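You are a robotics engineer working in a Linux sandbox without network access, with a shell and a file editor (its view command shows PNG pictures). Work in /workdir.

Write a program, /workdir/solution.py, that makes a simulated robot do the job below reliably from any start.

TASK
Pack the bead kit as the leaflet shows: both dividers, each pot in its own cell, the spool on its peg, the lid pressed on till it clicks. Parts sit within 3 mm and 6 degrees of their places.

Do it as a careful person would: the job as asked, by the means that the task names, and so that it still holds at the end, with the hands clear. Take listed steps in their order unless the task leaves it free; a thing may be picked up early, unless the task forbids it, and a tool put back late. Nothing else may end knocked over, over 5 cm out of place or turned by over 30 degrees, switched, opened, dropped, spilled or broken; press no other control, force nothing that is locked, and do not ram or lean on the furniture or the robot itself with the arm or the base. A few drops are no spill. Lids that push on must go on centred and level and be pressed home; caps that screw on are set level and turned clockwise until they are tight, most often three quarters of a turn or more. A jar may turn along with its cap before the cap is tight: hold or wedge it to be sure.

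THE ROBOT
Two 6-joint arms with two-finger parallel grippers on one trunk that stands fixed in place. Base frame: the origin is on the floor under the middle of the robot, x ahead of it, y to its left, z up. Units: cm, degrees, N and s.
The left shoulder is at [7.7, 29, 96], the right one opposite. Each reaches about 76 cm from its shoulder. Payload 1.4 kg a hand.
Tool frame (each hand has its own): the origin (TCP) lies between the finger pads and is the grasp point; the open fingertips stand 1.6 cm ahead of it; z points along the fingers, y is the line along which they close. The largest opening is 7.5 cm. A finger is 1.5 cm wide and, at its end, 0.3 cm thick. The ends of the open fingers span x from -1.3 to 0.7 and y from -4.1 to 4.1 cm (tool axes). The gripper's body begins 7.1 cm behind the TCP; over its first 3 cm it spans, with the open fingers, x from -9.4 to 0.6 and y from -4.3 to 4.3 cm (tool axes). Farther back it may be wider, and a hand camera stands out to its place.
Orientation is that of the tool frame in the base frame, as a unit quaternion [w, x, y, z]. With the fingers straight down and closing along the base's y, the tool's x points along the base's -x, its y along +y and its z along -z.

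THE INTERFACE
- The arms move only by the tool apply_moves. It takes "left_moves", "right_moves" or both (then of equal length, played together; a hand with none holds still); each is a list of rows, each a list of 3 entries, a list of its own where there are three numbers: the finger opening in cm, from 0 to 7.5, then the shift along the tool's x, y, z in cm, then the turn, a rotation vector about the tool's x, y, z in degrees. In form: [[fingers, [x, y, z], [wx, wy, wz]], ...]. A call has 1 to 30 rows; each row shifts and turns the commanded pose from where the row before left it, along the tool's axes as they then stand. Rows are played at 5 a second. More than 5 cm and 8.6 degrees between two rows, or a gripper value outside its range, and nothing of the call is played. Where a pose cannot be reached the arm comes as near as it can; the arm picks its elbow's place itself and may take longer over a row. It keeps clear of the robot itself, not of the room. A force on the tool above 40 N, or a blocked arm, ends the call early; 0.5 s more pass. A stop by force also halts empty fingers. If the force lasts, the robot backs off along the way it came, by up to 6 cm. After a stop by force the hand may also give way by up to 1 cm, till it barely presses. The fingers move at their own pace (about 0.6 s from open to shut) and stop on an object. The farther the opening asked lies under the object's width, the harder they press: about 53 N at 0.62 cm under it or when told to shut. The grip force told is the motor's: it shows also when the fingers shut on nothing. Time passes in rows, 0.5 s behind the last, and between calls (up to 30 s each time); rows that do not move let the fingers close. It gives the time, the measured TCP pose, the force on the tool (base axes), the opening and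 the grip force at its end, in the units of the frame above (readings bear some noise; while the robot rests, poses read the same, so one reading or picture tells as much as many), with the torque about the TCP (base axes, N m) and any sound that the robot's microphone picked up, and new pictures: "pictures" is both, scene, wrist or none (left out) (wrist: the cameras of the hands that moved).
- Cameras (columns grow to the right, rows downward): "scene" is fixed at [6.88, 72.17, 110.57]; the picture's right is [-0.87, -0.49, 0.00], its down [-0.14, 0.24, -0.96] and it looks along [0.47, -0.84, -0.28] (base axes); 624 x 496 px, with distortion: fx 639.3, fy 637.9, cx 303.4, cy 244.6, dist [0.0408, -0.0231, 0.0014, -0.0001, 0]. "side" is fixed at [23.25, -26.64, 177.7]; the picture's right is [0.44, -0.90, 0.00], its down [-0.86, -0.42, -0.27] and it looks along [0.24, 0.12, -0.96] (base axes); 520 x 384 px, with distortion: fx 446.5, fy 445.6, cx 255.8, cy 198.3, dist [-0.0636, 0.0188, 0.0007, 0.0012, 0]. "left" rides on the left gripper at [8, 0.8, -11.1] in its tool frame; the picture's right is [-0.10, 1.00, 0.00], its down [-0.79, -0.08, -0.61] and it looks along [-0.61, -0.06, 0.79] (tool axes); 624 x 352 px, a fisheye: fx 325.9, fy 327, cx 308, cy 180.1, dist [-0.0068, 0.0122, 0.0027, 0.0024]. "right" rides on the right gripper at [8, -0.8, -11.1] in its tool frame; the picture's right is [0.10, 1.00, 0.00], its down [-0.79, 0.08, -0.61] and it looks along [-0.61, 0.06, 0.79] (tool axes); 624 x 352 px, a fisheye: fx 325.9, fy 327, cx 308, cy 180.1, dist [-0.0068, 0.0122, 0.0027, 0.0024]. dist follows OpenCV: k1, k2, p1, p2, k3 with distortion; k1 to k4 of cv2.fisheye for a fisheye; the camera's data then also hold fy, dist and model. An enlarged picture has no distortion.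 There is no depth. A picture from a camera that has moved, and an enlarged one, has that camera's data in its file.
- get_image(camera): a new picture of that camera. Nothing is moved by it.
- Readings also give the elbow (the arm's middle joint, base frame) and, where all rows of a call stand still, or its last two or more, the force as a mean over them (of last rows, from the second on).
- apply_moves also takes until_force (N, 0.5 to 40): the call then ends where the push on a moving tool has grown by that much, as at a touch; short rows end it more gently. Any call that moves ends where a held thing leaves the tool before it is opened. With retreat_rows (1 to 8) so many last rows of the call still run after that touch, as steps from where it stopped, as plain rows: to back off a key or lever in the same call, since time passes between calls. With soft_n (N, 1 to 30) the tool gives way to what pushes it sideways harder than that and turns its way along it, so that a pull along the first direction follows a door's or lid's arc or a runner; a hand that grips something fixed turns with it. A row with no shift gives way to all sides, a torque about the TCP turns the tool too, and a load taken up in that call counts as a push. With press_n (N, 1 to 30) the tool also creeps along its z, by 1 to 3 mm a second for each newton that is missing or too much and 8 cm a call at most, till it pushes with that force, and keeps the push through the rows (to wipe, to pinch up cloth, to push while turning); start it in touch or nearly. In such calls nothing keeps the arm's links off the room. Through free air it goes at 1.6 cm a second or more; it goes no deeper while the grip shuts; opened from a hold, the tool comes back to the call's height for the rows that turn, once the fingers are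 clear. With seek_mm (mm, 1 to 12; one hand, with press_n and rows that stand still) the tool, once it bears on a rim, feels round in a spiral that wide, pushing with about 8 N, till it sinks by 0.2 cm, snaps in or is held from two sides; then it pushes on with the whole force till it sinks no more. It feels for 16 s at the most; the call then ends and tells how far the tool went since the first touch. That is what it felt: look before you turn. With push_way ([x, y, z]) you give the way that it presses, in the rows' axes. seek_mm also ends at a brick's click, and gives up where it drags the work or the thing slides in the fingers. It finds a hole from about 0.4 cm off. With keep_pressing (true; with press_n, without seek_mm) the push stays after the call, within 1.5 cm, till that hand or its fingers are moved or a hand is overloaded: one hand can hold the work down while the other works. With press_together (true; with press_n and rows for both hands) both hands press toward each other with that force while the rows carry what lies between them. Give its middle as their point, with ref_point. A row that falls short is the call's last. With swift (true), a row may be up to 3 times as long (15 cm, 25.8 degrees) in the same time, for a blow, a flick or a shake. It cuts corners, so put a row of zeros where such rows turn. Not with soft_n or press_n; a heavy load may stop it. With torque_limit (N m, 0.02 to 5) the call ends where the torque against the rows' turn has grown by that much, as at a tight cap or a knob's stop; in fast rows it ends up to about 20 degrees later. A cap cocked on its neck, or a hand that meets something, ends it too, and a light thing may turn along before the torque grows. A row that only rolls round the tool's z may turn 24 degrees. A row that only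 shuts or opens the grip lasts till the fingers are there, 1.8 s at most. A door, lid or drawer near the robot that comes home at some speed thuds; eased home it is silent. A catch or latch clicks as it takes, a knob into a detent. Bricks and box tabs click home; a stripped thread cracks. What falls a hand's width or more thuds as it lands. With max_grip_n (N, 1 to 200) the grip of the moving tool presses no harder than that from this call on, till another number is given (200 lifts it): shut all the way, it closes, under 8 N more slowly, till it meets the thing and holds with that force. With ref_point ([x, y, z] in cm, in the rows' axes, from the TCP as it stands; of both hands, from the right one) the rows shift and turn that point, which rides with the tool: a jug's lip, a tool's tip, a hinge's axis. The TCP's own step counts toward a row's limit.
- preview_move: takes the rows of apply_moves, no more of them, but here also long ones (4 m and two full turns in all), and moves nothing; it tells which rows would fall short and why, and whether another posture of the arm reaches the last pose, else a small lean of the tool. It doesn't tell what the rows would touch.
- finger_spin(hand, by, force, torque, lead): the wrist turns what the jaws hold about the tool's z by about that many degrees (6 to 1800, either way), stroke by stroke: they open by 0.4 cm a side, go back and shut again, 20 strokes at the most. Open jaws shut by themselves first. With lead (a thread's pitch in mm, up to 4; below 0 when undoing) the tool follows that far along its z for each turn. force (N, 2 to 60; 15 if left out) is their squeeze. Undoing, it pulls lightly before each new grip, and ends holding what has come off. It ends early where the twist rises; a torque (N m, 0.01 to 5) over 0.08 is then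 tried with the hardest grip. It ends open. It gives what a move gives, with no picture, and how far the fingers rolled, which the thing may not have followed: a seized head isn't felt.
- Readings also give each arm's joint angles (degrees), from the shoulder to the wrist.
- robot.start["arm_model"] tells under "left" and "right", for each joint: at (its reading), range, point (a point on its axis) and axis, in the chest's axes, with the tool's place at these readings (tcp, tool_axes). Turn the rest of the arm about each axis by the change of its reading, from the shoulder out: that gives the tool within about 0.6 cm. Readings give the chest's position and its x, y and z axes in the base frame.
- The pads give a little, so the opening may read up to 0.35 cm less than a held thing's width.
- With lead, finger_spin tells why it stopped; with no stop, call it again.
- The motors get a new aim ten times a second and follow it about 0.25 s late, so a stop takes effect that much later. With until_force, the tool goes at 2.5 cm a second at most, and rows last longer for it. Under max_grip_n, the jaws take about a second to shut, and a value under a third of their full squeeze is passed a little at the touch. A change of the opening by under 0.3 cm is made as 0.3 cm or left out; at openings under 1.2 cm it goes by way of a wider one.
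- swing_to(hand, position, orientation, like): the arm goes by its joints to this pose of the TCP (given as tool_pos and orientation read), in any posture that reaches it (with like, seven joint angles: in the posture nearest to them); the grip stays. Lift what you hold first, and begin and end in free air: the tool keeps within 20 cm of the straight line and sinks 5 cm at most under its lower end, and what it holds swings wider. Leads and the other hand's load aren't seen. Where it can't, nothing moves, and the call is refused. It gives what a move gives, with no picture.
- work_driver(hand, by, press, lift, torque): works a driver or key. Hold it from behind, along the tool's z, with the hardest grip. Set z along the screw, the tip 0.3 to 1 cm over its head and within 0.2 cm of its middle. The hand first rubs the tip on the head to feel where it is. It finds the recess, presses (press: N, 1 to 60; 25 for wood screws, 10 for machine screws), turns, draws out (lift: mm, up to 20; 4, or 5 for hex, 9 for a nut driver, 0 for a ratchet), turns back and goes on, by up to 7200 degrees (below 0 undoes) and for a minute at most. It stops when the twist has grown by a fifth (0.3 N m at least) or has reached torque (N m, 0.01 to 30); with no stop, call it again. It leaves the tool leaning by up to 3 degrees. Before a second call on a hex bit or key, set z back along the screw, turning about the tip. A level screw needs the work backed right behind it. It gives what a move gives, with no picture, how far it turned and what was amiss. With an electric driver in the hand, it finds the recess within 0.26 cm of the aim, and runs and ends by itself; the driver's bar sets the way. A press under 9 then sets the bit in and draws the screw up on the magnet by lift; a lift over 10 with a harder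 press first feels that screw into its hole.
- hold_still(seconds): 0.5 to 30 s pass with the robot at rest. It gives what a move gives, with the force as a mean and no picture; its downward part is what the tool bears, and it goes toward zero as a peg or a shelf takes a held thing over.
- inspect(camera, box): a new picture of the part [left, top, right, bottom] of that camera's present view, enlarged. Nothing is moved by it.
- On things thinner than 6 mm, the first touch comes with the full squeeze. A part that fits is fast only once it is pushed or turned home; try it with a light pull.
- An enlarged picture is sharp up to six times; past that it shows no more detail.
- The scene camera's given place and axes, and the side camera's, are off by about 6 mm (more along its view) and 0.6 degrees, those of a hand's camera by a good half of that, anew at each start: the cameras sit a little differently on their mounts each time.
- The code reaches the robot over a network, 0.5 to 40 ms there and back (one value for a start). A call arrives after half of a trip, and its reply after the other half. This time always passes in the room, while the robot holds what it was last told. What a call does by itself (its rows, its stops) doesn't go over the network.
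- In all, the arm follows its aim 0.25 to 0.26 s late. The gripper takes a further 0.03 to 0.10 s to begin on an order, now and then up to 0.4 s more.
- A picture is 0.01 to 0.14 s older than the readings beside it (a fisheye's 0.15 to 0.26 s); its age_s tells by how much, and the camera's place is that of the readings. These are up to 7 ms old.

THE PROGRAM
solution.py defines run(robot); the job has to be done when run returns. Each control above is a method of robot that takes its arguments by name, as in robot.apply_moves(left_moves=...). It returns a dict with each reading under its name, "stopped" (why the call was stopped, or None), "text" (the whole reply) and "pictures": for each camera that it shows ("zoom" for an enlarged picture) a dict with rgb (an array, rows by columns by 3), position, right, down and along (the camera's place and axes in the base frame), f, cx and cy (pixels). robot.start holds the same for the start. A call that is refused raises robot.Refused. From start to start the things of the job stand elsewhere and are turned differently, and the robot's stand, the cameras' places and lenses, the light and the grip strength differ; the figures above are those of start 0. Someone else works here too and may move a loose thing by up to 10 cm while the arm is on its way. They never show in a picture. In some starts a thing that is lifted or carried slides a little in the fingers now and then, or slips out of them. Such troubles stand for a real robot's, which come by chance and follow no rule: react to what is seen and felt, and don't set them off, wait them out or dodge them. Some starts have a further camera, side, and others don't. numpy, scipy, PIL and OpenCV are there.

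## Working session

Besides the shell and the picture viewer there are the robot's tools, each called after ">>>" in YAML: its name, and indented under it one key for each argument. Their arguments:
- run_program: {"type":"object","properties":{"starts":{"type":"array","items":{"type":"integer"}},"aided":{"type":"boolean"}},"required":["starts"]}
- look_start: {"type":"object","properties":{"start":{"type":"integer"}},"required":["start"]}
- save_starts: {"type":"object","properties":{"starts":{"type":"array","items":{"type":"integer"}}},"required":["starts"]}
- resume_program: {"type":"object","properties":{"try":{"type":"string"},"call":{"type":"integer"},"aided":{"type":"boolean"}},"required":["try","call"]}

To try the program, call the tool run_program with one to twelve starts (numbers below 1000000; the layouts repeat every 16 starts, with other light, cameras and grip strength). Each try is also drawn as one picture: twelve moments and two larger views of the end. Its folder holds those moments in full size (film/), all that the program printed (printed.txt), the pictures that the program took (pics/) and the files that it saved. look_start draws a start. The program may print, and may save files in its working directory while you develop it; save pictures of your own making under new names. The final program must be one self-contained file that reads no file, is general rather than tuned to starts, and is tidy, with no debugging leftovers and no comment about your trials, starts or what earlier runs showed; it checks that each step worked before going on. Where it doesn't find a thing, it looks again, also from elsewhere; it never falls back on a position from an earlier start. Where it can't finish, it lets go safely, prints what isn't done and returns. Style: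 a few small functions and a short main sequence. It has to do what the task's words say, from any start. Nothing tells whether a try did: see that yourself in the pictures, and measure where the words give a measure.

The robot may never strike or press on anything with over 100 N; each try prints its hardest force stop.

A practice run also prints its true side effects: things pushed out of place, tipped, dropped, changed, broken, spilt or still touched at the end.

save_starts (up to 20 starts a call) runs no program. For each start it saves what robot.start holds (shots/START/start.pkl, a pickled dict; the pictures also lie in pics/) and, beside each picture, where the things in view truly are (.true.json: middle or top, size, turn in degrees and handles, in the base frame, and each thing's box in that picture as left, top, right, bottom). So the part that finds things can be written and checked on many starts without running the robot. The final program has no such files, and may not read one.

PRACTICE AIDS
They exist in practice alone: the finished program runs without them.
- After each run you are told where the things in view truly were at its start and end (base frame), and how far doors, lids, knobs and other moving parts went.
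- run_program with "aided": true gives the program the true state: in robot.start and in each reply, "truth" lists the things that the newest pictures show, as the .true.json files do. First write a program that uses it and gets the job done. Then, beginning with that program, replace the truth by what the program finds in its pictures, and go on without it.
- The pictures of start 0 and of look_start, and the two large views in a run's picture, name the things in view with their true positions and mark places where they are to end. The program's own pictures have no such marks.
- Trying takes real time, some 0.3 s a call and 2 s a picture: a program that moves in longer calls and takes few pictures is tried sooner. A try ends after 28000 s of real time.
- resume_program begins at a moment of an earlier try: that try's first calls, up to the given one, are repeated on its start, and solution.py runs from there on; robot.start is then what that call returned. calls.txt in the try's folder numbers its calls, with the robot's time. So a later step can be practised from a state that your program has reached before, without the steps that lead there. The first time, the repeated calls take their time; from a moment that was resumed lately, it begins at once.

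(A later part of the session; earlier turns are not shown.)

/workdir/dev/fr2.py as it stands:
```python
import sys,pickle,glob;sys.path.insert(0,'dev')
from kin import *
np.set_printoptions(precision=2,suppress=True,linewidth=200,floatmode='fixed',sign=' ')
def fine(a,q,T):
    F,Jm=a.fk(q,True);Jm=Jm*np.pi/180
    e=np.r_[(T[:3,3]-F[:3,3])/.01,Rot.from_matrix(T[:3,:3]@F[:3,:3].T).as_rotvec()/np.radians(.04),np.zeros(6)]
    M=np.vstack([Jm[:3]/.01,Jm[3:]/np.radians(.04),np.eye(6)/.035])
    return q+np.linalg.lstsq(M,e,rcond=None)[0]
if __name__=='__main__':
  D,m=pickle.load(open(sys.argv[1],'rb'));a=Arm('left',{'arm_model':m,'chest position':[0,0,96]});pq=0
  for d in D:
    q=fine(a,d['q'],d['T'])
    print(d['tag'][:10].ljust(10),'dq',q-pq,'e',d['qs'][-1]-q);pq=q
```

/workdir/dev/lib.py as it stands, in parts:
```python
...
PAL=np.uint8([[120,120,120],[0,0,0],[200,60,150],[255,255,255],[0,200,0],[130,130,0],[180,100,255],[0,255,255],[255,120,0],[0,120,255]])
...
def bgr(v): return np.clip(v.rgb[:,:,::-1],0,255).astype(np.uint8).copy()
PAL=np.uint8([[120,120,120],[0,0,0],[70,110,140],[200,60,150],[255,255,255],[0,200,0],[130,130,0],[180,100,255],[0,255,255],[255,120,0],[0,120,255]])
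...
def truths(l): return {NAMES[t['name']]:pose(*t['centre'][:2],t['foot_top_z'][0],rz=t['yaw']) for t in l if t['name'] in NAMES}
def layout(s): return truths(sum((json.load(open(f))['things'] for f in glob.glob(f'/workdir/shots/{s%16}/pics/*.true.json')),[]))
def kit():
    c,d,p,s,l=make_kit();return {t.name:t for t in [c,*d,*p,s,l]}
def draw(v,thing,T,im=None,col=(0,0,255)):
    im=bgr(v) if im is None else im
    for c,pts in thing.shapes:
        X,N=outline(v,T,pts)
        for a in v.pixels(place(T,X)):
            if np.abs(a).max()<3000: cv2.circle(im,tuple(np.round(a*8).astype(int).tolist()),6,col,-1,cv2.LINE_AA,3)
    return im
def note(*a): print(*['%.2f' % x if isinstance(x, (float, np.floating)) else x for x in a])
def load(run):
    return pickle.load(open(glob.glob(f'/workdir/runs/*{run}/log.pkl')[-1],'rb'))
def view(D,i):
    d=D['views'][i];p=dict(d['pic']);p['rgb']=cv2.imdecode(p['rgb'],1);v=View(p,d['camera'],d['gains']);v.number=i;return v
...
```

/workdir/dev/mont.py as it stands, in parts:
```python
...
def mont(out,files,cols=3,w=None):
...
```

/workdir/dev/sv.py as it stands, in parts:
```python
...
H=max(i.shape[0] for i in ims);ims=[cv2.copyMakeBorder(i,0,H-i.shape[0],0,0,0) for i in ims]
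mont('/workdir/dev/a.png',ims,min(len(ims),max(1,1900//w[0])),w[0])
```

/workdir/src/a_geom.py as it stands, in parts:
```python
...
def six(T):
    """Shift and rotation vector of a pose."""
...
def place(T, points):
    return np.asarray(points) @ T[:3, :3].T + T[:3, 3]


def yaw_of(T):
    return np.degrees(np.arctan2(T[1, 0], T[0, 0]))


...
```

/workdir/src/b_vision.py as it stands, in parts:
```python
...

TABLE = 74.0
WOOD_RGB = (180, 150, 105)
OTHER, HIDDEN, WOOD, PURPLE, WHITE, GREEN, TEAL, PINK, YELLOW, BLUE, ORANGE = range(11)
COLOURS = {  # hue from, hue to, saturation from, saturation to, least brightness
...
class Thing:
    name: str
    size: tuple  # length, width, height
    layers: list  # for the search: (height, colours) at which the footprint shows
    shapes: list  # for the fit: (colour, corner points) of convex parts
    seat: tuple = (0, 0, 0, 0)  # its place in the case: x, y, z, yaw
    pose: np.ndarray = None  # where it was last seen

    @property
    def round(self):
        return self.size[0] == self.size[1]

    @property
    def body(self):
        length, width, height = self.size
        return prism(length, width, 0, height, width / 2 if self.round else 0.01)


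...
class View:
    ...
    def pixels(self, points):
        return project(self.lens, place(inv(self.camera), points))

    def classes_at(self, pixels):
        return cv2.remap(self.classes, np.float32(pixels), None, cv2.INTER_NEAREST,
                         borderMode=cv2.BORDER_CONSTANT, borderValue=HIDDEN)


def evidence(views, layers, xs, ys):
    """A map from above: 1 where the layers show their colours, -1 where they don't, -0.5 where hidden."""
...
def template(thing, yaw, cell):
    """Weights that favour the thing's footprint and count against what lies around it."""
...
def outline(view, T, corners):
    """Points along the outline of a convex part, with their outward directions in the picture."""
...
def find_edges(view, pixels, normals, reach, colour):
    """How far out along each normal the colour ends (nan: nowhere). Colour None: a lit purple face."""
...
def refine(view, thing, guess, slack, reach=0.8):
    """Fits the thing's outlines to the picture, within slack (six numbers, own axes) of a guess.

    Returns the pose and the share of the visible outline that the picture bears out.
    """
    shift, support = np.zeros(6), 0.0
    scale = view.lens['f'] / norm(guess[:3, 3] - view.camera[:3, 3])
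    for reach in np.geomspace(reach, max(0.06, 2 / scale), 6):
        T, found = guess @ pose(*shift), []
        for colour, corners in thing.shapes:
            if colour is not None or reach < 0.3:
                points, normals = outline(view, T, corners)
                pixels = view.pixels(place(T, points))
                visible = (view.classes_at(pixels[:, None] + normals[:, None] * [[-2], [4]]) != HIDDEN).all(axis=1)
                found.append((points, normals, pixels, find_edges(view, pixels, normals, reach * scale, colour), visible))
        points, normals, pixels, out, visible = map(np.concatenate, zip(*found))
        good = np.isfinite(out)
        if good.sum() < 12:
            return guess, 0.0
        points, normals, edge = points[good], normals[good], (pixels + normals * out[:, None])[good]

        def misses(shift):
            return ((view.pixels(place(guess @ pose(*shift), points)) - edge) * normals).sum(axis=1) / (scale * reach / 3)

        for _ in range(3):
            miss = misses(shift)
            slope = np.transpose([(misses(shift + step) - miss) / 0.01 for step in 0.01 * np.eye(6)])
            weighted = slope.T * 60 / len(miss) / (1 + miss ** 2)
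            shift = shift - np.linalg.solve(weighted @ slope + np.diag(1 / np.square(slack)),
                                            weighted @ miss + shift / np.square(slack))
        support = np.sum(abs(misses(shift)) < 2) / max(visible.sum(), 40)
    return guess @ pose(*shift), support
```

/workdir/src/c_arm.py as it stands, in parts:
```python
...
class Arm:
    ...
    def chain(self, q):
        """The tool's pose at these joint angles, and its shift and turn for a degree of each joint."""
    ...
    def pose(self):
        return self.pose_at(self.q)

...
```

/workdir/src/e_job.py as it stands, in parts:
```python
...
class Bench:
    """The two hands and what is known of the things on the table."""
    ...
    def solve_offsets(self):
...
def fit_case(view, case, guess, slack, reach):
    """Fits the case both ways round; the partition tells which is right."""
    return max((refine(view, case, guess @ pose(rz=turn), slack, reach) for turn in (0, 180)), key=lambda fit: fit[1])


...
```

```bash
cd /workdir; cat dev/t4.py; cat dev/mont.py; ls runs; cut -c1-200 runs/010_start5/out.txt | head -80
```

```text
import sys,glob;sys.path.insert(0,'dev')
from vis import *;from mont import mont
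import vis
from kin import Arm,J
from fr2 import fine
np.set_printoptions(precision=2,suppress=True,linewidth=200,floatmode='fixed',sign=' ')
PART=np.array([[x,y,2.8] for x in(-2.3,-2.0) for y in(-4.1,4.1)])
def edges2(im,u,N,rng):
    t=np.arange(-rng-2,rng+2.1,.5);C=sample(im,u[:,None]+N[:,None]*t[:,None]);ok=(np.isfinite(C).all(-1)&purple(C)).all(1);C=np.nan_to_num(C).sum(-1)
    g=np.zeros(C.shape);g[:,1:-1]=C[:,:-2]-C[:,2:]
    i=np.clip(g.argmax(1),2,len(t)-3);r=np.arange(len(u));W=np.stack([g[r,i+j] for j in (-2,-1,0,1,2)],1);W=W-W.min(1,keepdims=True)+1e-6
    return t[i]+.5*(W@np.arange(-2,3))/W.sum(1),ok&(g[r,i]>20)
def fitc(p,T):
    im=p['rgb'].astype(np.float32);T0=T.copy();x=np.zeros(6);sig=np.array([3,3,3,5,5,5])
    for rng in (90,50,25,12,6,4,3,3):
        X,N=outline(p,T,CASE);k=~((np.abs(X[:,0])<4.2)&(X[:,1]<-4)&(X[:,2]<1));X,N=X[k],N[k]
        u=proj(p,ap(T,X));d,g=edges(im,u,N,rng,purple);X,N,tg=X[g],N[g],(u+N*d[:,None])[g];n0=len(X)
        if rng<7:
            X2,N2=outline(p,T,PART);k=np.abs(X2[:,1])<4.05;X2,N2=X2[k],N2[k];u=proj(p,ap(T,X2));d,g=edges2(im,u,N2,rng)
            X2,N2,t2=X2[g],N2[g],(u+N2*d[:,None])[g]
            if USE: X,N,tg=np.vstack([X,X2]),np.vstack([N,N2]),np.vstack([tg,t2])
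        f=lambda x:np.r_[((proj(p,ap(T0@pose(x[:3],x[3:]),X))-tg)*N).sum(1)/(rng/6),x/sig*(4 if rng>10 else 1)]
        x=least_squares(f,x,loss='cauchy').x;T=T0@pose(x[:3],x[3:])
    return T,X,N,tg,n0
USE=1
if __name__=='__main__':
  D=[]
  for f in sorted(glob.glob('runs/008*/log.pkl')):
    L=pickle.load(open(f,'rb'));Tc=L[-1]['Tc'];st=L[-1]['start']
    for l in L:
        if l['tag']=='c':
            p=l['pic'];C=campose(p);T,X,N,tg,n0=fitc(p,inv(C)@Tc)
            res=((proj(p,ap(T,X))-tg)*N).sum(1)
            tl=Tc@inv(T)@inv(C)@l['T']
            A=Arm(l['side'],st);q=fine(A,np.array(l['q'])[J],l['T'])
            D.append(dict(f=f,side=l['side'],p=p,T=T,X=X,N=N,tg=tg,n0=n0,C=C,Tc=Tc,read=l['T'],true=tl,q=q,A=A))
            if 'start0' in f or 'start3' in f: print(f[9:16],l['side'][0],len(X),n0,'res %.2f %.2f'%(np.median(np.abs(res)),np.mean(np.abs(res)>1)),'dpos',tl[:3,3]-l['T'][:3,3],'drot',Rot.from_matrix(l['T'][:3,:3].T@tl[:3,:3]).as_rotvec(degrees=True),q.round().astype(int))
  pickle.dump(D,open('dev/D.pkl','wb'))
import sys,cv2,numpy as np
def mont(out,files,cols=3,w=None):
    ims=[cv2.imread(f) if isinstance(f,str) else f for f in files]
    if w: ims=[cv2.resize(i,(w,int(i.shape[0]*w/i.shape[1])),interpolation=cv2.INTER_AREA if w<i.shape[1] else cv2.INTER_CUBIC) for i in ims]
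    H=max(i.shape[0] for i in ims);W=max(i.shape[1] for i in ims)
    rows=(len(ims)+cols-1)//cols
    o=np.zeros((rows*H,cols*W,3),np.uint8)
    for k,i in enumerate(ims):
        o[k//cols*H:k//cols*H+i.shape[0],k%cols*W:k%cols*W+i.shape[1]]=i
        if isinstance(files[k],str): cv2.putText(o,files[k].split('/')[-1][:-4],(k%cols*W+3,k//cols*H+14),0,0.5,(0,0,255),1)
    cv2.imwrite(out,o)
if __name__=='__main__':
    mont(sys.argv[1],sys.argv[4:],int(sys.argv[2]),int(sys.argv[3]))
002_start1
003_start0
004_start0
005_start0
005_start21
005_start38
006_start0
007_start0
008_start0
008_start11
008_start13
008_start14
008_start3
008_start4
009_start0
009_start21
009_start3
010_start0
010_start10
010_start13
010_start15
010_start2
010_start5
   3 c1 v-1 !! None ["left joints allow a turn about the tool's z of: [120.0, -120.0]"]
   6 c2 v-1 !! None ["right joints allow a turn about the tool's z of: [120.0, -120.0]"]
   9 c3 v-1 !! None ["left joints allow a turn about the tool's z of: [120.0, -120.0]"]
  13 c5 v0 !! None ["left joints allow a turn about the tool's z of: [120.0, -120.0]"]
  16 c7 v1 !! None ["right joints allow a turn about the tool's z of: [120.0, -120.0]"]
  19 c9 v2 !! None ["right joints allow a turn about the tool's z of: [120.0, -120.0]"]
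  19 c10 v3 case [  50.10    2.90   74.00    0.00    0.00  165.00] 0.56
  24 c11 v3 !! None ["left joints allow a turn about the tool's z of: [120.0, -120.0]"]
  26 c13 v4 !! None ["left joints allow a turn about the tool's z of: [120.0, -120.0]"]
  26 c14 v5 tips True [  7.45   0.90 -10.78 -28.55 -31.29  91.70]
  30 c15 v5 !! None ["left joints allow a turn about the tool's z of: [120.0, -120.0]"]
  33 c16 v5 !! None ["right joints allow a turn about the tool's z of: [120.0, -120.0]"]
  35 c18 v6 !! None ["right joints allow a turn about the tool's z of: [120.0, -120.0]"]
  35 c19 v7 tips True [  8.18  -1.05 -10.70 -30.64 -27.67  81.02]
  38 c20 v7 !! None ["right joints allow a turn about the tool's z of: [120.0, -120.0]"]
  42 c21 v7 !! None ["left joints allow a turn about the tool's z of: [120.0, -120.0]"]
  42 c23 v9 calibrate left [ 50.24   2.93  74.20  -0.46  -2.99 -13.35] 0.70
  42 c23 v9 offsets [ 0.00 -0.05  0.75  2.17 -0.80  0.13 -0.00  0.00  0.00 -0.00 -0.00  0.00 -0.47] rms 0.05 max 0.11
  47 c24 v9 !! None ["left joints allow a turn about the tool's z of: [0.0, -60.0]"]
  48 c25 v9 !! None ["left joints allow a turn about the tool's z of: [10.0, -60.0]"]
  48 c27 v11 calibrate left [ 48.45   3.71  73.82  -5.56   0.85 -13.49] 0.73
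  48 c27 v11 offsets [-1.51  1.41 -0.62  2.18  0.47  3.42  0.00  0.00  0.00  0.00  0.00 -0.00 -0.89] rms 4.48 max 15.14
  50 c28 v11 !! None ["left joints allow a turn about the tool's z of: [40.0, -60.0]"]
  56 c29 v11 !! None ["left joints allow a turn about the tool's z of: [50.0, -190.0]"]
  58 c30 v11 !! None ["left joints allow a turn about the tool's z of: [50.0, -190.0]"]
  58 c32 v13 calibrate left [49.12  5.33 73.20  0.81  1.83 -9.06] 0.80
  58 c32 v13 offsets [-2.10  0.60 -1.29  3.13 -0.05  0.31 -0.00 -0.00  0.00 -0.00  0.00  0.00  0.11] rms 4.09 max 16.78
  60 c33 v13 !! None ["left joints allow a turn about the tool's z of: [50.0, -190.0]"]
  65 c34 v13 !! None ["left joints allow a turn about the tool's z of: [120.0, -120.0]"]
  70 c35 v13 !! None ["right joints allow a turn about the tool's z of: [120.0, -120.0]"]
  70 c37 v15 calibrate right [  48.41   12.31   71.90    0.85   -3.27 -106.22] 0.28
  74 c38 v15 !! stopped in row 14 (right hand): the force on the tool passed its limit at 40 N (the readings are from after the stop); the commanded pose is now the measured one ["right joints allow a
  75 c39 v15 !! None ["right joints allow a turn about the tool's z of: [20.0, -60.0]", 'stops so far: 1, the hardest at 40 N']
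  75 c41 v17 calibrate right [ 50.65   7.58  75.08  -2.70   4.95 163.42] 0.65
  75 c41 v17 offsets [ -1.71   4.35  -4.71   4.21   3.94  34.03  14.94   3.52   0.84   6.28  48.75 106.23  -1.43] rms 47.48 max 219.50
  77 c42 v17 !! None ["right joints allow a turn about the tool's z of: [160.0, -70.0]", 'stops so far: 1, the hardest at 40 N']
  79 c43 v17 !! None ["right joints allow a turn about the tool's z of: [150.0, -80.0]", 'stops so far: 1, the hardest at 40 N']
  80 c44 v17 !! None ["right joints allow a turn about the tool's z of: [150.0, -80.0]", 'stops so far: 1, the hardest at 40 N']
  80 c46 v19 calibrate right [  48.07   14.70   72.31    4.03   13.28 -115.47] 0.30
  82 c47 v19 !! None ["right joints allow a turn about the tool's z of: [150.0, -90.0]", 'stops so far: 1, the hardest at 40 N']
  88 c48 v19 !! None ["right joints allow a turn about the tool's z of: [210.0, -40.0]", 'stops so far: 1, the hardest at 40 N']
  90 c49 v19 !! None ["right joints allow a turn about the tool's z of: [220.0, -20.0]", 'stops so far: 1, the hardest at 40 N']
  94 c50 v19 !! None ["left joints allow a turn about the tool's z of: [80.0, -160.0]", 'stops so far: 1, the hardest at 40 N']
  97 c52 v20 !! None ["left joints allow a turn about the tool's z of: [80.0, -160.0]", 'stops so far: 1, the hardest at 40 N']
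 100 c54 v21 !! None ["right joints allow a turn about the tool's z of: [210.0, -30.0]", 'stops so far: 1, the hardest at 40 N']
 104 c56 v22 !! None ["right joints allow a turn about the tool's z of: [220.0, -20.0]", 'stops so far: 1, the hardest at 40 N']
 104 c57 v23 lid [ 48.20  14.80  72.57   0.00   0.00  21.00] 0.13
 104 c57 v23 spool [ 69.50  42.50  72.57   0.00   0.00   0.00] 0.28
 104 c57 v23 pink pot [ 70.90 -28.90  72.57   0.00   0.00   0.00] 0.20
 104 c57 v23 yellow pot [71.30 -7.90 72.57  0.00  0.00  0.00] 0.26
 104 c57 v23 blue pot [ 32.10 -29.10  72.57   0.00   0.00   0.00] 0.34
 104 c57 v23 orange pot [ 58.10  34.90  72.57   0.00   0.00   0.00] 0.75
 104 c57 v23 short divider [  46.05   47.45   73.17    0.00    0.00  123.00] 0.34
 104 c57 v23 long divider [  42.30   44.30   73.17    0.00    0.00  123.00] 0.44
 104 c57 v23 front 15.00
 106 c58 v23 !! None ["right joints allow a turn about the tool's z of: [220.0, -20.0]", 'stops so far: 1, the hardest at 40 N']
 110 c59 v23 !! None ["left joints allow a turn about the tool's z of: [80.0, -160.0]", 'stops so far: 1, the hardest at 40 N']
 110 c60 v24 sight lid [ 47.70  17.30  72.57   0.00   0.00  24.00] score 0.11 support 0.00
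 115 c61 v24 !! None ["left joints allow a turn about the tool's z of: [130.0, -100.0]", 'stops so far: 1, the hardest at 40 N']
 116 c62 v24 !! None ["left joints allow a turn about the tool's z of: [130.0, -100.0]", 'stops so far: 1, the hardest at 40 N']
 116 c63 v25 sight lid [ 50.70  16.50  72.57   0.00   0.00  21.00] score 0.15 support 0.00
 117 c64 v25 !! None ["right joints allow a turn about the tool's z of: [220.0, -20.0]", 'stops so far: 1, the hardest at 40 N']
 119 c65 v25 !! None ["left joints allow a turn about the tool's z of: [130.0, -100.0]", 'stops so far: 1, the hardest at 40 N']
 123 c66 v25 !! None ["left joints allow a turn about the tool's z of: [80.0, -150.0]", 'stops so far: 1, the hardest at 40 N']
 123 c67 v26 sight spool [ 71.32  40.69  72.09   0.55   0.12   3.04] score 0.33 support 0.03
 127 c68 v26 !! None ["left joints allow a turn about the tool's z of: [120.0, -120.0]", 'stops so far: 1, the hardest at 40 N']
 128 c69 v26 !! None ["left joints allow a turn about the tool's z of: [120.0, -120.0]", 'stops so far: 1, the hardest at 40 N']
 128 c70 v27 sight spool [72.81 40.37 72.35 -0.55  0.61 -3.88] score 0.40 support 0.09
 130 c71 v27 !! None ["left joints allow a turn about the tool's z of: [120.0, -120.0]", 'stops so far: 1, the hardest at 40 N']
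 135 c72 v27 !! None ["left joints allow a turn about the tool's z of: [80.0, -160.0]", 'stops so far: 1, the hardest at 40 N']
 139 c73 v27 !! None ["right joints allow a turn about the tool's z of: [220.0, -20.0]", 'stops so far: 1, the hardest at 40 N']
 139 c74 v28 sight pink pot [ 71.70 -29.90  72.57   0.00   0.00   0.00] score 0.01 support 0.00
 143 c75 v28 !! None ["right joints allow a turn about the tool's z of: [180.0, -50.0]", 'stops so far: 1, the hardest at 40 N']
 144 c76 v28 !! None ["right joints allow a turn about the tool's z of: [180.0, -50.0]", 'stops so far: 1, the hardest at 40 N']
 144 c77 v29 sight pink pot [ 70.30 -31.50  72.57   0.00   0.00   0.00] score 0.01 support 0.00
 147 c78 v29 !! None ["right joints allow a turn about the tool's z of: [170.0, -60.0]", 'stops so far: 1, the hardest at 40 N']
 152 c79 v29 !! None ["right joints allow a turn about the tool's z of: [210.0, -20.0]", 'stops so far: 1, the hardest at 40 N']
 152 c80 v30 sight yellow pot [ 72.30 -10.10  72.57   0.00   0.00   0.00] score 0.03 support 0.00
 154 c81 v30 !! None ["right joints allow a turn about the tool's z of: [200.0, -30.0]", 'stops so far: 1, the hardest at 40 N']
 155 c82 v30 !! None ["right joints allow a turn about the tool's z of: [200.0, -30.0]", 'stops so far: 1, the hardest at 40 N']
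```

View /workdir/start0/pics/000_side.png

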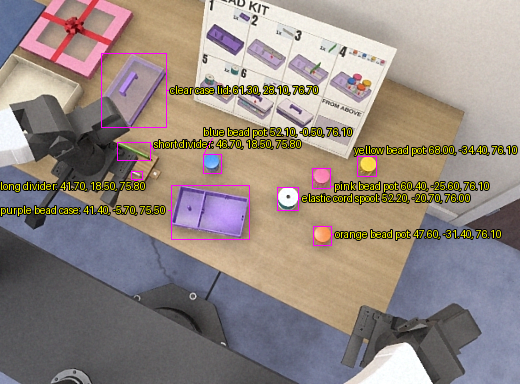

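View /workdir/start0/pics/000_scene.png

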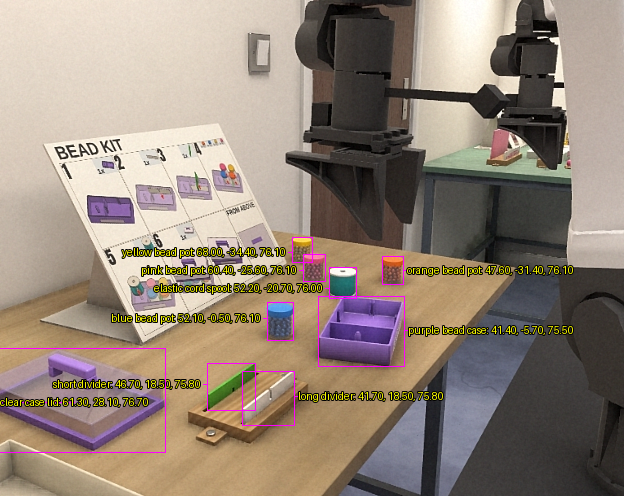

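```bash
cd /workdir && cat > dev/u1.py <<'EOF'
from lib import *
K=kit();case=K['case']
for s in (0,2,5,10,13,15):
    D=load('010_start%d'%s)
    fs=[f for f in D['fits'] if f['name']=='case']
    vs=sorted({f['view'] for f in fs})[:6]
    print('start',s,'truth',six(truths(D['views'][-1]['truth'].values())['case']) if D['views'][-1]['truth'] else None)
    for i in vs:
        f=max((f for f in fs if f['view']==i),key=lambda f:f['support'])
        c=D['calls'][D['views'][i]['call']-1][2]
        side='left' if D['calls'][D['views'][i]['call']-1][1]['camera']=='left' else 'right'
        print(' ',i,side[0],six(f['T']),'%.2f'%f['support'],np.round(c[side+'_joint angles']).astype(int),'cam h %.1f'%(D['views'][i]['camera'][2,3]-74),D['views'][i]['pic']['f'])
EOF
cd dev && python3 u1.py; grep -h -o "joints allow.*" ../runs/010_start0/out.txt | sort | uniq -c | sort -rn | head -5
```

```text
start 0 truth None
     24 joints allow a turn about the tool's z of: [120.0, -120.0]"]
      7 joints allow a turn about the tool's z of: [170.0, -70.0]"]
      6 joints allow a turn about the tool's z of: [120.0, -130.0]"]
      4 joints allow a turn about the tool's z of: [110.0, -120.0]"]
      3 joints allow a turn about the tool's z of: [50.0, -190.0]"]Traceback (most recent call last):
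  File "/workdir/dev/u1.py", line 12, in <module>
    print(' ',i,side[0],six(f['T']),'%.2f'%f['support'],np.round(c[side+'_joint angles']).astype(int),'cam h %.1f'%(D['views'][i]['camera'][2,3]-74),D['views'][i]['pic']['f'])
                                                                 ~^^^^^^^^^^^^^^^^^^^^^^
KeyError: 'left_joint angles'
```

```bash
cd /workdir && cat >> dev/lib.py <<'EOF'
def reading(D,i):
    "last reply with joint readings before view i, and the side of the view"
    k=D['views'][i]['call'];side=D['calls'][k-1][1]['camera']
    while 'left_joint angles' not in D['calls'][k-1][2]: k-=1
    return D['calls'][k-1][2],side
EOF
cat > dev/u1.py <<'EOF'
from lib import *
K=kit();case=K['case']
for s in (0,2,5,10,13,15):
    D=load('010_start%d'%s)
    fs=[f for f in D['fits'] if f['name']=='case']
    vs=sorted({f['view'] for f in fs})[:6]
    print('start',s,'truth',six(layout(s)['case']))
    for i in vs:
        f=max((f for f in fs if f['view']==i),key=lambda f:f['support'])
        c,side=reading(D,i)
        print(' ',i,side[0],six(f['T']),'%.2f'%f['support'],np.round(c[side+'_joint angles']).astype(int),'cam h %.1f'%(D['views'][i]['camera'][2,3]-74),int(D['views'][i]['pic']['f']))
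EOF
cd dev && python3 u1.py; python3 - <<'EOF'
import pickle
S=pickle.load(open('/workdir/shots/0/start.pkl','rb'))
print(S['arm_model']['left']); print(S['text'][:1500] if 'text' in S else S.keys())
EOF
```

```text
start 0 truth [ 41.40  -5.70  74.00   0.00   0.00 -75.00]
  9 l [ 41.82  -5.10  73.13  -1.67   1.44 -73.53] 0.70 [ 44  30   0  82  59  90   0] cam h 26.5 809
  11 l [ 42.51  -4.79  74.68   0.87   0.99 -73.30] 0.68 [ 44  53   0  56  69  92  55] cam h 22.4 575
  13 l [ 42.36  -6.00  73.16   0.31  -0.82 -73.63] 0.53 [ 33  38   0  85  47  66 -62] cam h 16.9 608
  15 r [ 41.69  -4.92  73.96  -0.33   4.06 -76.61] 0.62 [ 33  20   0  96  54  90   0] cam h 26.5 680
  17 r [ 42.23  -5.21  73.85   2.16  -2.85 -74.62] 0.92 [ 39  56   0  51  80  94 -46] cam h 24.5 706
  19 r [ 42.49  -6.75  73.62  -0.43  -2.24 -75.64] 0.54 [  46   31    0   97   42  110   69] cam h 16.5 545
start 2 truth [ 56.80 -10.80  74.00   0.00   0.00 -26.00]
  9 l [ 56.77 -10.46  72.28   3.03   1.04 -28.94] 0.70 [ 36  52   0  52  51  90   0] cam h 21.1 758
  11 l [ 68.03 -18.38  74.24  -1.19  -0.20 -29.44] 0.52 [  45   68    0   40   47  114   35] cam h 12.5 1123
  13 l [ 55.37 -24.44  75.42 -10.28  -8.13  83.36] 0.26 [ 29  68   0  40  46  70 -36] cam h 12.8 1219
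  15 r [ 57.99  -9.53  74.29  -0.30  -3.14 -27.84] 0.74 [ 19  43   0  60  66  90   0] cam h 26.8 722
  17 r [ 56.90 -12.78  74.33   1.43   0.47 -29.46] 0.82 [ 15  54   0  55  59  75 -60] cam h 18.4 550
  19 r [ 56.31 -12.20  74.08   1.41   0.77 -28.74] 0.62 [  31   52    0   63   52  113   63] cam h 16.1 615
start 5 truth [ 49.60   4.30  74.00   0.00   0.00 -15.00]
  9 l [ 50.24   2.93  74.20  -0.46  -2.99 -13.35] 0.70 [ 31  37   0  70  63  90   0] cam h 26.5 805
  11 l [ 48.45   3.71  73.82  -5.56   0.85 -13.49] 0.73 [ 32  67   0  30  79  94  55] cam h 20.9 521
  13 l [49.12  5.33 73.20  0.81  1.83 -9.06] 0.80 [ 23  44   0  73  48  68 -66] cam h 16.9 445
  15 r [  48.41   12.31   71.90    0.85   -3.27 -106.22] 0.28 [ 39  52   0  45  73  90   0] cam h 25.9 863
  17 r [ 50.65   7.58  75.08  -2.70   4.95 163.42] 0.65 [ 33  65   0  37  61  76 -51] cam h 16.8 521
  19 r [  48.07   14.70   72.31    4.03   13.28 -115.47] 0.30 [ 35  55   0  50  44  70 -35] cam h 14.8 476
start 10 truth [ 62.80   6.50  74.00   0.00   0.00  73.00]
  9 l [  66.25    8.81   72.45    0.95    0.46  163.89] 0.24 [ 22  43   0  68  44  90   0] cam h 21.0 938
  11 l [  60.72    2.03   74.79    2.40    2.57  162.91] 0.26 [  30   57    0   57   37  112   36] cam h 13.5 628
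  13 l [ 63.84   8.99  73.06 -10.46   6.56 157.95] 0.14 [ 13  58   0  58  37  68 -36] cam h 12.8 555
  15 r [ 66.54   8.41  74.63   1.21  -7.74 159.79] 0.23 [ 31  65   0  27  61  90   1] cam h 21.0 780
  17 r [63.89  7.51 75.07  0.97 -3.64 70.46] 0.70 [ 27  69   0  40  40  79 -17] cam h 11.1 582
  19 r [ 61.40   5.59  71.65   0.78   2.10  72.97] 0.41 [  35   70    0   36   39  100   17] cam h 11.8 406
start 13 truth [  35.40   -2.70   74.00    0.00    0.00 -179.00]
  9 l [32.82 -7.53 72.75  3.26  0.89 93.65] 0.17 [ 47  19   0  97  54  90   0] cam h 26.4 818
  11 l [  35.64   -4.61   74.34    4.48   -4.81 -177.00] 0.99 [ 41  55   0  54  78  83  48] cam h 24.2 728
  13 l [  33.83   -3.94   73.55   -1.99   11.57 -176.72] 0.63 [ 35  28   0  99  38  67 -65] cam h 16.7 549
  15 r [  35.33   -1.67   73.63    0.75    0.92 -179.87] 0.71 [  43    6    0  114   49   90    0] cam h 25.7 728
  17 r [  34.63   -3.20   74.04   -2.23    0.90 -177.44] 0.77 [ 52  40   0  80  65  97 -44] cam h 23.9 562
  19 r [  34.56   -2.64   73.16   -1.66   -0.94 -177.75] 0.83 [  57   18    0  116   35  112   69] cam h 15.8 685
start 15 truth [  47.50    4.50   74.00    0.00    0.00  130.00]
  9 l [  46.78    3.94   72.97    1.45    4.49  127.24] 0.69 [ 34  26   0  88  57  90   0] cam h 26.1 828
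  11 l [ 48.07   5.68  74.44   0.86  -0.17 127.84] 0.62 [ 34  47   0  66  64  90  56] cam h 22.0 587
  13 l [ 48.83   4.79  73.51  -3.87  -2.05 129.02] 0.66 [ 22  34   0  92  44  64 -63] cam h 16.4 545
  15 r [ 46.83   4.90  73.98   2.37  -0.11 130.10] 0.65 [ 39  48   0  54  68  90   0] cam h 25.5 710
  17 r [ 48.55   4.71  73.00   0.18  -1.66 131.69] 0.56 [ 33  59   0  47  65  72 -58] cam h 17.1 543
  19 r [ 48.45   4.32  73.15  -0.01   1.45 130.93] 0.65 [  49   55    0   57   57  111   64] cam h 15.3 544
{'at': [31.23, 16.32, 0.0, 89.61, 74.11, 90.46, 31.31], 'range': [[-148.0, 173.0], [-88.0, 118.0], [0.0, 0.0], [2.0, 175.0], [-88.0, 88.0], [2.0, 178.0], [-118.0, 118.0]], 'point': [[6.0, 30.0, -4.09], [7.71, 28.96, 0.0], [7.71, 28.96, 0.0], [14.05, 25.11, 25.34], [35.6, 12.05, 24.38], [38.98, 10.0, 16.98], [35.62, 12.07, 13.45]], 'axis': [[0.0, 0.0, -1.0], [0.5185, 0.8551, 0.0], [0.0, 0.0, 0.0], [0.5185, 0.8551, 0.0], [0.5185, 0.8551, 0.0], [0.8551, -0.5185, -0.0006], [-0.0036, -0.0071, 1.0]], 'slides': [False, False, False, False, False, False, False], 'tcp': [31.26, 12.16, 0.34], 'tool_axes': [[-1.0, -0.0014, -0.0036], [-0.0014, 1.0, 0.0071], [0.0036, 0.0071, -1.0]]}
time: 0.0
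left_tool_pos: [31.26, 12.16, 96.34]
left_orientation: [0.002, -0.001, 1.0, 0.004]
left_contact_force: [-0.7, 0.7, 0.4]
left_moment: [0.0, 0.0, -0.01]
left_gripper_width: 7.51
left_grip_force: 0.1
left_joint angles: [31.2, 16.3, 0.0, 89.6, 74.1, 90.5, 31.3]
left_elbow: [14.11, 25.09, 121.31]
right_tool_pos: [24.62, -48.17, 96.17]
right_orientation: [-0.001, 0.002, 1.0, -0.006]
right_contact_force: [-0.3, -0.1, -0.8]
right_moment: [-0.01, 0.03, 0.0]
right_gripper_width: 7.51
right_grip_force: 0.0
right_joint angles: [-38.0, 4.5, 0.0, 104.1, 71.1, 90.6, -37.7]
right_elbow: [9.21, -32.48, 122.31]
chest position: [-0.01, -0.03, 95.99]
chest axes: [[1.0, 0.0, 0.0], [0.0, 1.0, 0.0], [0.0, 0.0, 1.0]]
```

```bash
cd /workdir && cat > dev/u2.py <<'EOF'
from lib import *
R=[]
for f in sorted(glob.glob('/workdir/runs/0*/log.pkl')):
    D=pickle.load(open(f,'rb'))
    if not isinstance(D,dict) or 'calls' not in D: continue
    for n,k,r in D['calls']:
        if n=='apply_moves':
            side='left' if 'left_moves' in k else 'right'
            R.append([r[side+'_joint angles'][3],norm(r[side+'_contact_force']),bool(r['stopped'])])
            if r['stopped']: print(f[-22:],r[side+'_joint angles'],r[side+'_contact_force'],r[side+'_tool_pos'],r['stopped'][:60])
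R=np.array(R)
for a,b in ((0,25),(25,30),(30,35),(35,40),(40,45),(45,50),(50,60),(60,80),(80,130)):
    m=(R[:,0]>=a)&(R[:,0]<b)
    if m.any(): print(a,b,m.sum(),'mean %.1f max %.1f'%(R[m,1].mean(),R[m,1].max()))
EOF
cd dev && python3 u2.py
```

```text
ns/010_start13/log.pkl [25.2, 69.4, 0.0, 25.3, 73.2, 105.2, 56.2] [-7.7, 3.6, -4.8] [55.5, 7.58, 84.9] stopped in row 16 (left hand): the force on the tool passed 
uns/010_start5/log.pkl [33.3, 66.3, 0.0, 31.6, 67.3, 75.5, -51.2] [-4.6, -3.6, -6.1] [51.42, 0.79, 84.94] stopped in row 14 (right hand): the force on the tool passed
0 25 6 mean 3.7 max 8.0
25 30 11 mean 11.4 max 15.6
30 35 9 mean 10.6 max 21.5
35 40 13 mean 8.6 max 16.0
40 45 19 mean 10.5 max 18.0
45 50 17 mean 6.7 max 14.6
50 60 74 mean 5.4 max 12.5
60 80 65 mean 6.6 max 11.5
80 130 163 mean 3.8 max 10.4
```

```bash
cd /workdir && python3 - <<'EOF'
import re
p='src/b_vision.py';s=open(p).read()
s=s.replace("for reach in np.geomspace(reach, max(0.06, 2 / scale), 6):","for reach in np.geomspace(reach, max(0.06, 2 / scale), 9):")
s=s.replace("            if colour is not None or reach < 0.3:\n                points, normals = outline(view, T, corners)\n",
"            if colour is not None or reach < 0.3:\n                points, normals = outline(view, T, corners)\n                keep = ~thing.blind(points)\n                points, normals = points[keep], normals[keep]\n")
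s=s.replace("""    @property
    def body(self):""","""    def blind(self, points):
        \"\"\"Where the outline is of no use: under the case's label, and a divider's foot in the rack.\"\"\"
        x, y, z = points.T
        return (self.name == 'case') & (abs(x) < 4.2) & (y < -4) & (z < 1)

    @property
    def body(self):""")
s=s.replace("weighted = slope.T * 60 / len(miss) / (1 + miss ** 2)","weighted = slope.T * NEFF / len(miss) / (1 + miss ** 2)")
s=s.replace("TABLE = 74.0\n","TABLE = 74.0\nNEFF = 60\n")
open(p,'w').write(s)
EOF
cat > dev/u3.py <<'EOF'
import lib
from lib import *
lib.NEFF=float(sys.argv[1])
class R: pass
ims=[]
for s in (0,2,5,10,13,15):
    D=load('010_start%d'%s);r=R();r.start=pickle.load(open('/workdir/shots/%d/start.pkl'%s,'rb'))
    B=Bench(r);case=B.case;B.sightings.append([]);T0=layout(s)['case']
    fs=[f for f in D['fits'] if f['name']=='case']
    out=[]
    for i in sorted({f['view'] for f in fs})[:6]:
        c,side=reading(D,i);h=B.hands[side=='right'];h.note(c);v=view(D,i)
        if not hasattr(h,'m0'): h.m0=h.mount=inv(h.chain(h.q)[0])@v.camera if side=='left' else inv(h.chain(h.q+off[6:])[0])@v.camera;off=np.zeros(12)
        v0=view(D,i-1);v0.camera=v.camera=h.pose@h.mount
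        best=(None,-1)
        xs,ys=(T0[k,3]+np.arange(-20,20,.2) for k in (0,1));E=evidence([v0],[(74+a,b) for a,b in case.layers],xs,ys)
        for yaw in yaw_of(T0)+np.arange(-12,13,3):
            _,sc,_,(a,b)=cv2.minMaxLoc(cv2.filter2D(E,-1,template(case,yaw,.2)))
            if sc>best[1]: best=pose(xs[a],ys[b],74,rz=yaw),sc
        t=time.time();seen,sup=fit_case(v,case,best[0],(2,2,3,6,6,8),2)
        print(' ',s,i,side[0],six(inv(T0)@seen),'%.2f %.2f %.1fs'%(best[1],sup,time.time()-t))
        im=draw(v,case,seen);cv2.putText(im,'%d v%d %.2f'%(s,i,sup),(5,30),0,1,(0,255,255),2);ims.append(im)
        if sup>.8: B.sightings[-1].append((h,h.q,inv(h.pose)@seen));n=lib.note;lib.note=lambda *a:0;B.solve_offsets();lib.note=n
    if B.sightings[-1]: B.solve_offsets();print('   case',six(inv(T0)@case.pose))
H=max(i.shape[0] for i in ims);ims=[cv2.copyMakeBorder(i,0,H-i.shape[0],0,0,0) for i in ims]
mont('/workdir/dev/a.png',ims[:18],6,320)
EOF
cd dev && python3 u3.py 200
```

```text
  0 9 l [-0.68  0.40 -0.61 -1.72  0.67  1.57] 0.65 0.68 0.1s
  0 11 l [-0.67  0.26  0.01 -1.29  1.44  1.98] 0.65 0.79 0.1s
  0 13 l [ 0.03 -0.42 -0.83 -2.06  0.29  2.19] 0.66 0.57 0.1s
  0 15 r [-0.62  0.28  0.09  0.35  2.00 -2.37] 0.67 0.80 0.1s
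  0 17 r [-0.54 -0.33 -0.08  0.72  1.27 -2.59] 0.63 0.92 0.1s
  0 19 r [ 0.05 -0.40 -0.22  0.55  0.54 -2.86] 0.61 0.70 0.1s
offsets [ 0.00  0.00  0.00  0.00  0.00  0.00  0.00  0.07  0.38  0.73  0.84  0.06 -0.13] rms 0.02 max 0.05
   case [ 0.13 -0.82 -0.13  0.00  0.00 -2.54]
  2 9 l [-0.17  0.29 -1.72  2.72  1.66 -2.93] 0.69 0.69 0.1s
  2 11 l [ 10.16  -0.40  -1.45  -6.40  -2.90 176.44] 0.46 0.30 0.1s
  2 13 l [ 23.73  -6.67   0.00   0.00   0.00 -12.00] 0.26 0.00 0.0s
  2 15 r [ 0.52  1.70  0.27  0.15 -3.14 -1.84] 0.59 0.81 0.1s
  2 17 r [-1.32  0.55  0.22  1.37  1.15 -1.18] 0.54 0.82 0.1s
  2 19 r [-1.50  0.08  0.14  1.26  1.05 -0.37] 0.59 0.62 0.1s
offsets [ 0.00  0.00  0.00  0.00  0.00  0.00 -0.03 -0.14  0.15  2.53 -0.86 -0.30  0.17] rms 2.16 max 4.46
   case [-1.10  0.35  0.17  0.00  0.00 -1.12]
  5 9 l [ 0.98 -1.16  0.20 -0.06 -3.04  1.66] 0.64 0.71 0.1s
  5 11 l [ 0.82 -1.10  0.21 -2.78 -2.87  1.22] 0.60 0.75 0.1s
  5 13 l [ 0.57 -0.68  0.29  0.14 -2.34  1.27] 0.52 0.81 0.1s
  5 15 r [ 0.05  3.57  1.96  6.85 -2.88 -0.90] 0.46 0.88 0.1s
  5 17 r [-1.16 -1.37 -1.11 -1.31  1.08 -0.71] 0.58 0.77 0.1s
  5 19 r [-1.42 -1.16 -0.95 -3.61  0.88  0.61] 0.48 0.58 0.1s
offsets [ 0.60  0.28  1.24  1.23 -0.71 -1.16 -0.98  0.77  2.08  4.30  1.59 -1.51 -0.60] rms 0.06 max 0.13
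   case [-1.30 -1.23 -0.60  0.00  0.00 -0.54]
  10 9 l [-1.04 -1.14  1.38 -3.02  1.50 -0.13] 0.41 0.99 0.1s
  10 11 l [-0.33  0.75 -0.14 -0.75 -0.08  0.18] 0.59 0.90 0.1s
  10 13 l [-0.21  0.74 -0.47 -0.75  0.12 -1.30] 0.54 0.60 0.1s
  10 15 r [ 4.10 -3.14  0.00  0.00  0.00 -6.00] 0.44 0.00 0.0s
  10 17 r [ 1.29 -0.76  1.07 -1.32 -3.31 -2.54] 0.44 0.72 0.1s
  10 19 r [ 0.36  0.72 -0.93  2.14 -1.85 -0.31] 0.51 0.52 0.1s
offsets [ 0.00  0.71  0.61  1.90  0.56 -1.56  0.00 -0.00  0.00 -0.00  0.00  0.00 -0.36] rms 0.49 max 0.95
   case [-0.55  0.80 -0.36  0.00  0.00 -1.16]
  13 9 l [-0.70  3.26  0.84 -2.82  3.41  2.76] 0.48 0.61 0.1s
  13 11 l [-0.21  1.91  0.34  3.16  2.88  1.88] 0.60 0.99 0.1s
  13 13 l [ 1.64  0.26 -0.31  0.09 -1.14  1.90] 0.58 0.92 0.1s
  13 15 r [ 0.04 -1.05 -0.38 -0.54  0.53 -0.90] 0.64 0.71 0.1s
  13 17 r [ 0.43 -0.61 -0.21 -1.16 -0.20 -0.34] 0.66 0.77 0.1s
  13 19 r [ 0.43 -0.44 -0.20 -0.79 -0.86 -0.27] 0.61 0.81 0.1s
offsets [-1.23  0.47  1.68  2.09  0.67 -1.81  1.46  0.19  0.96 -1.03  1.09 -0.29 -0.50] rms 0.27 max 0.53
   case [ 0.85 -0.65 -0.50  0.00  0.00  1.26]
  15 9 l [ 0.04  0.92 -1.02  3.88  0.43 -2.80] 0.72 0.67 0.1s
  15 11 l [ 0.35  0.67 -0.38  3.86 -0.29 -1.84] 0.64 0.63 0.1s
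  15 13 l [-0.20  0.71 -0.14  2.42  1.47 -1.14] 0.63 0.69 0.1s
  15 15 r [ 0.73  0.26 -0.02  0.66 -1.76  0.12] 0.61 0.65 0.1s
  15 17 r [ 0.72 -0.23 -0.13  0.15 -2.54  0.02] 0.63 0.57 0.1s
  15 19 r [ 0.31  0.09 -0.34  1.01 -1.40 -0.56] 0.65 0.64 0.1s
```

```bash
cd /workdir && cat > dev/u4.py <<'EOF'
from lib import *
K=kit();case=K['case'];ims=[]
def drawfit(v,thing,T):
    im=bgr(v);scale=v.lens['f']/norm(T[:3,3]-v.camera[:3,3])
    for c,corners in thing.shapes:
        P,N=outline(v,T,corners);px=v.pixels(place(T,P));o=find_edges(v,px,N,4,c)
        vis=(v.classes_at(px[:,None]+N[:,None]*[[-2],[4]])!=HIDDEN).all(1)
        for a,d,k in zip(px,o,vis):
            col=(0,255,0) if abs(d)<1.3 else (0,255,255) if np.isfinite(d) else (0,0,255) if k else (255,0,0)
            if np.abs(a).max()<3000: cv2.circle(im,tuple(np.round(a*8).astype(int).tolist()),8,col,-1,cv2.LINE_AA,3)
    return im
if __name__=='__main__':
  for s,i in ((15,9),(15,17),(0,9),(5,11)):
    D=load('010_start%d'%s);v=view(D,i);f=max((f for f in D['fits'] if f['view']==i),key=lambda f:f['support'])
    T,sup=fit_case(v,case,f['T'],(2,2,3,6,6,8),1);print(sup);ims+=[drawfit(v,case,T),PAL[v.classes]]
  mont('/workdir/dev/a.png',ims,4,480)
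EOF
cd dev && python3 u4.py
```

```text
0.6582278481012658
0.5646437994722955
0.6532951289398281
0.7196531791907514
```

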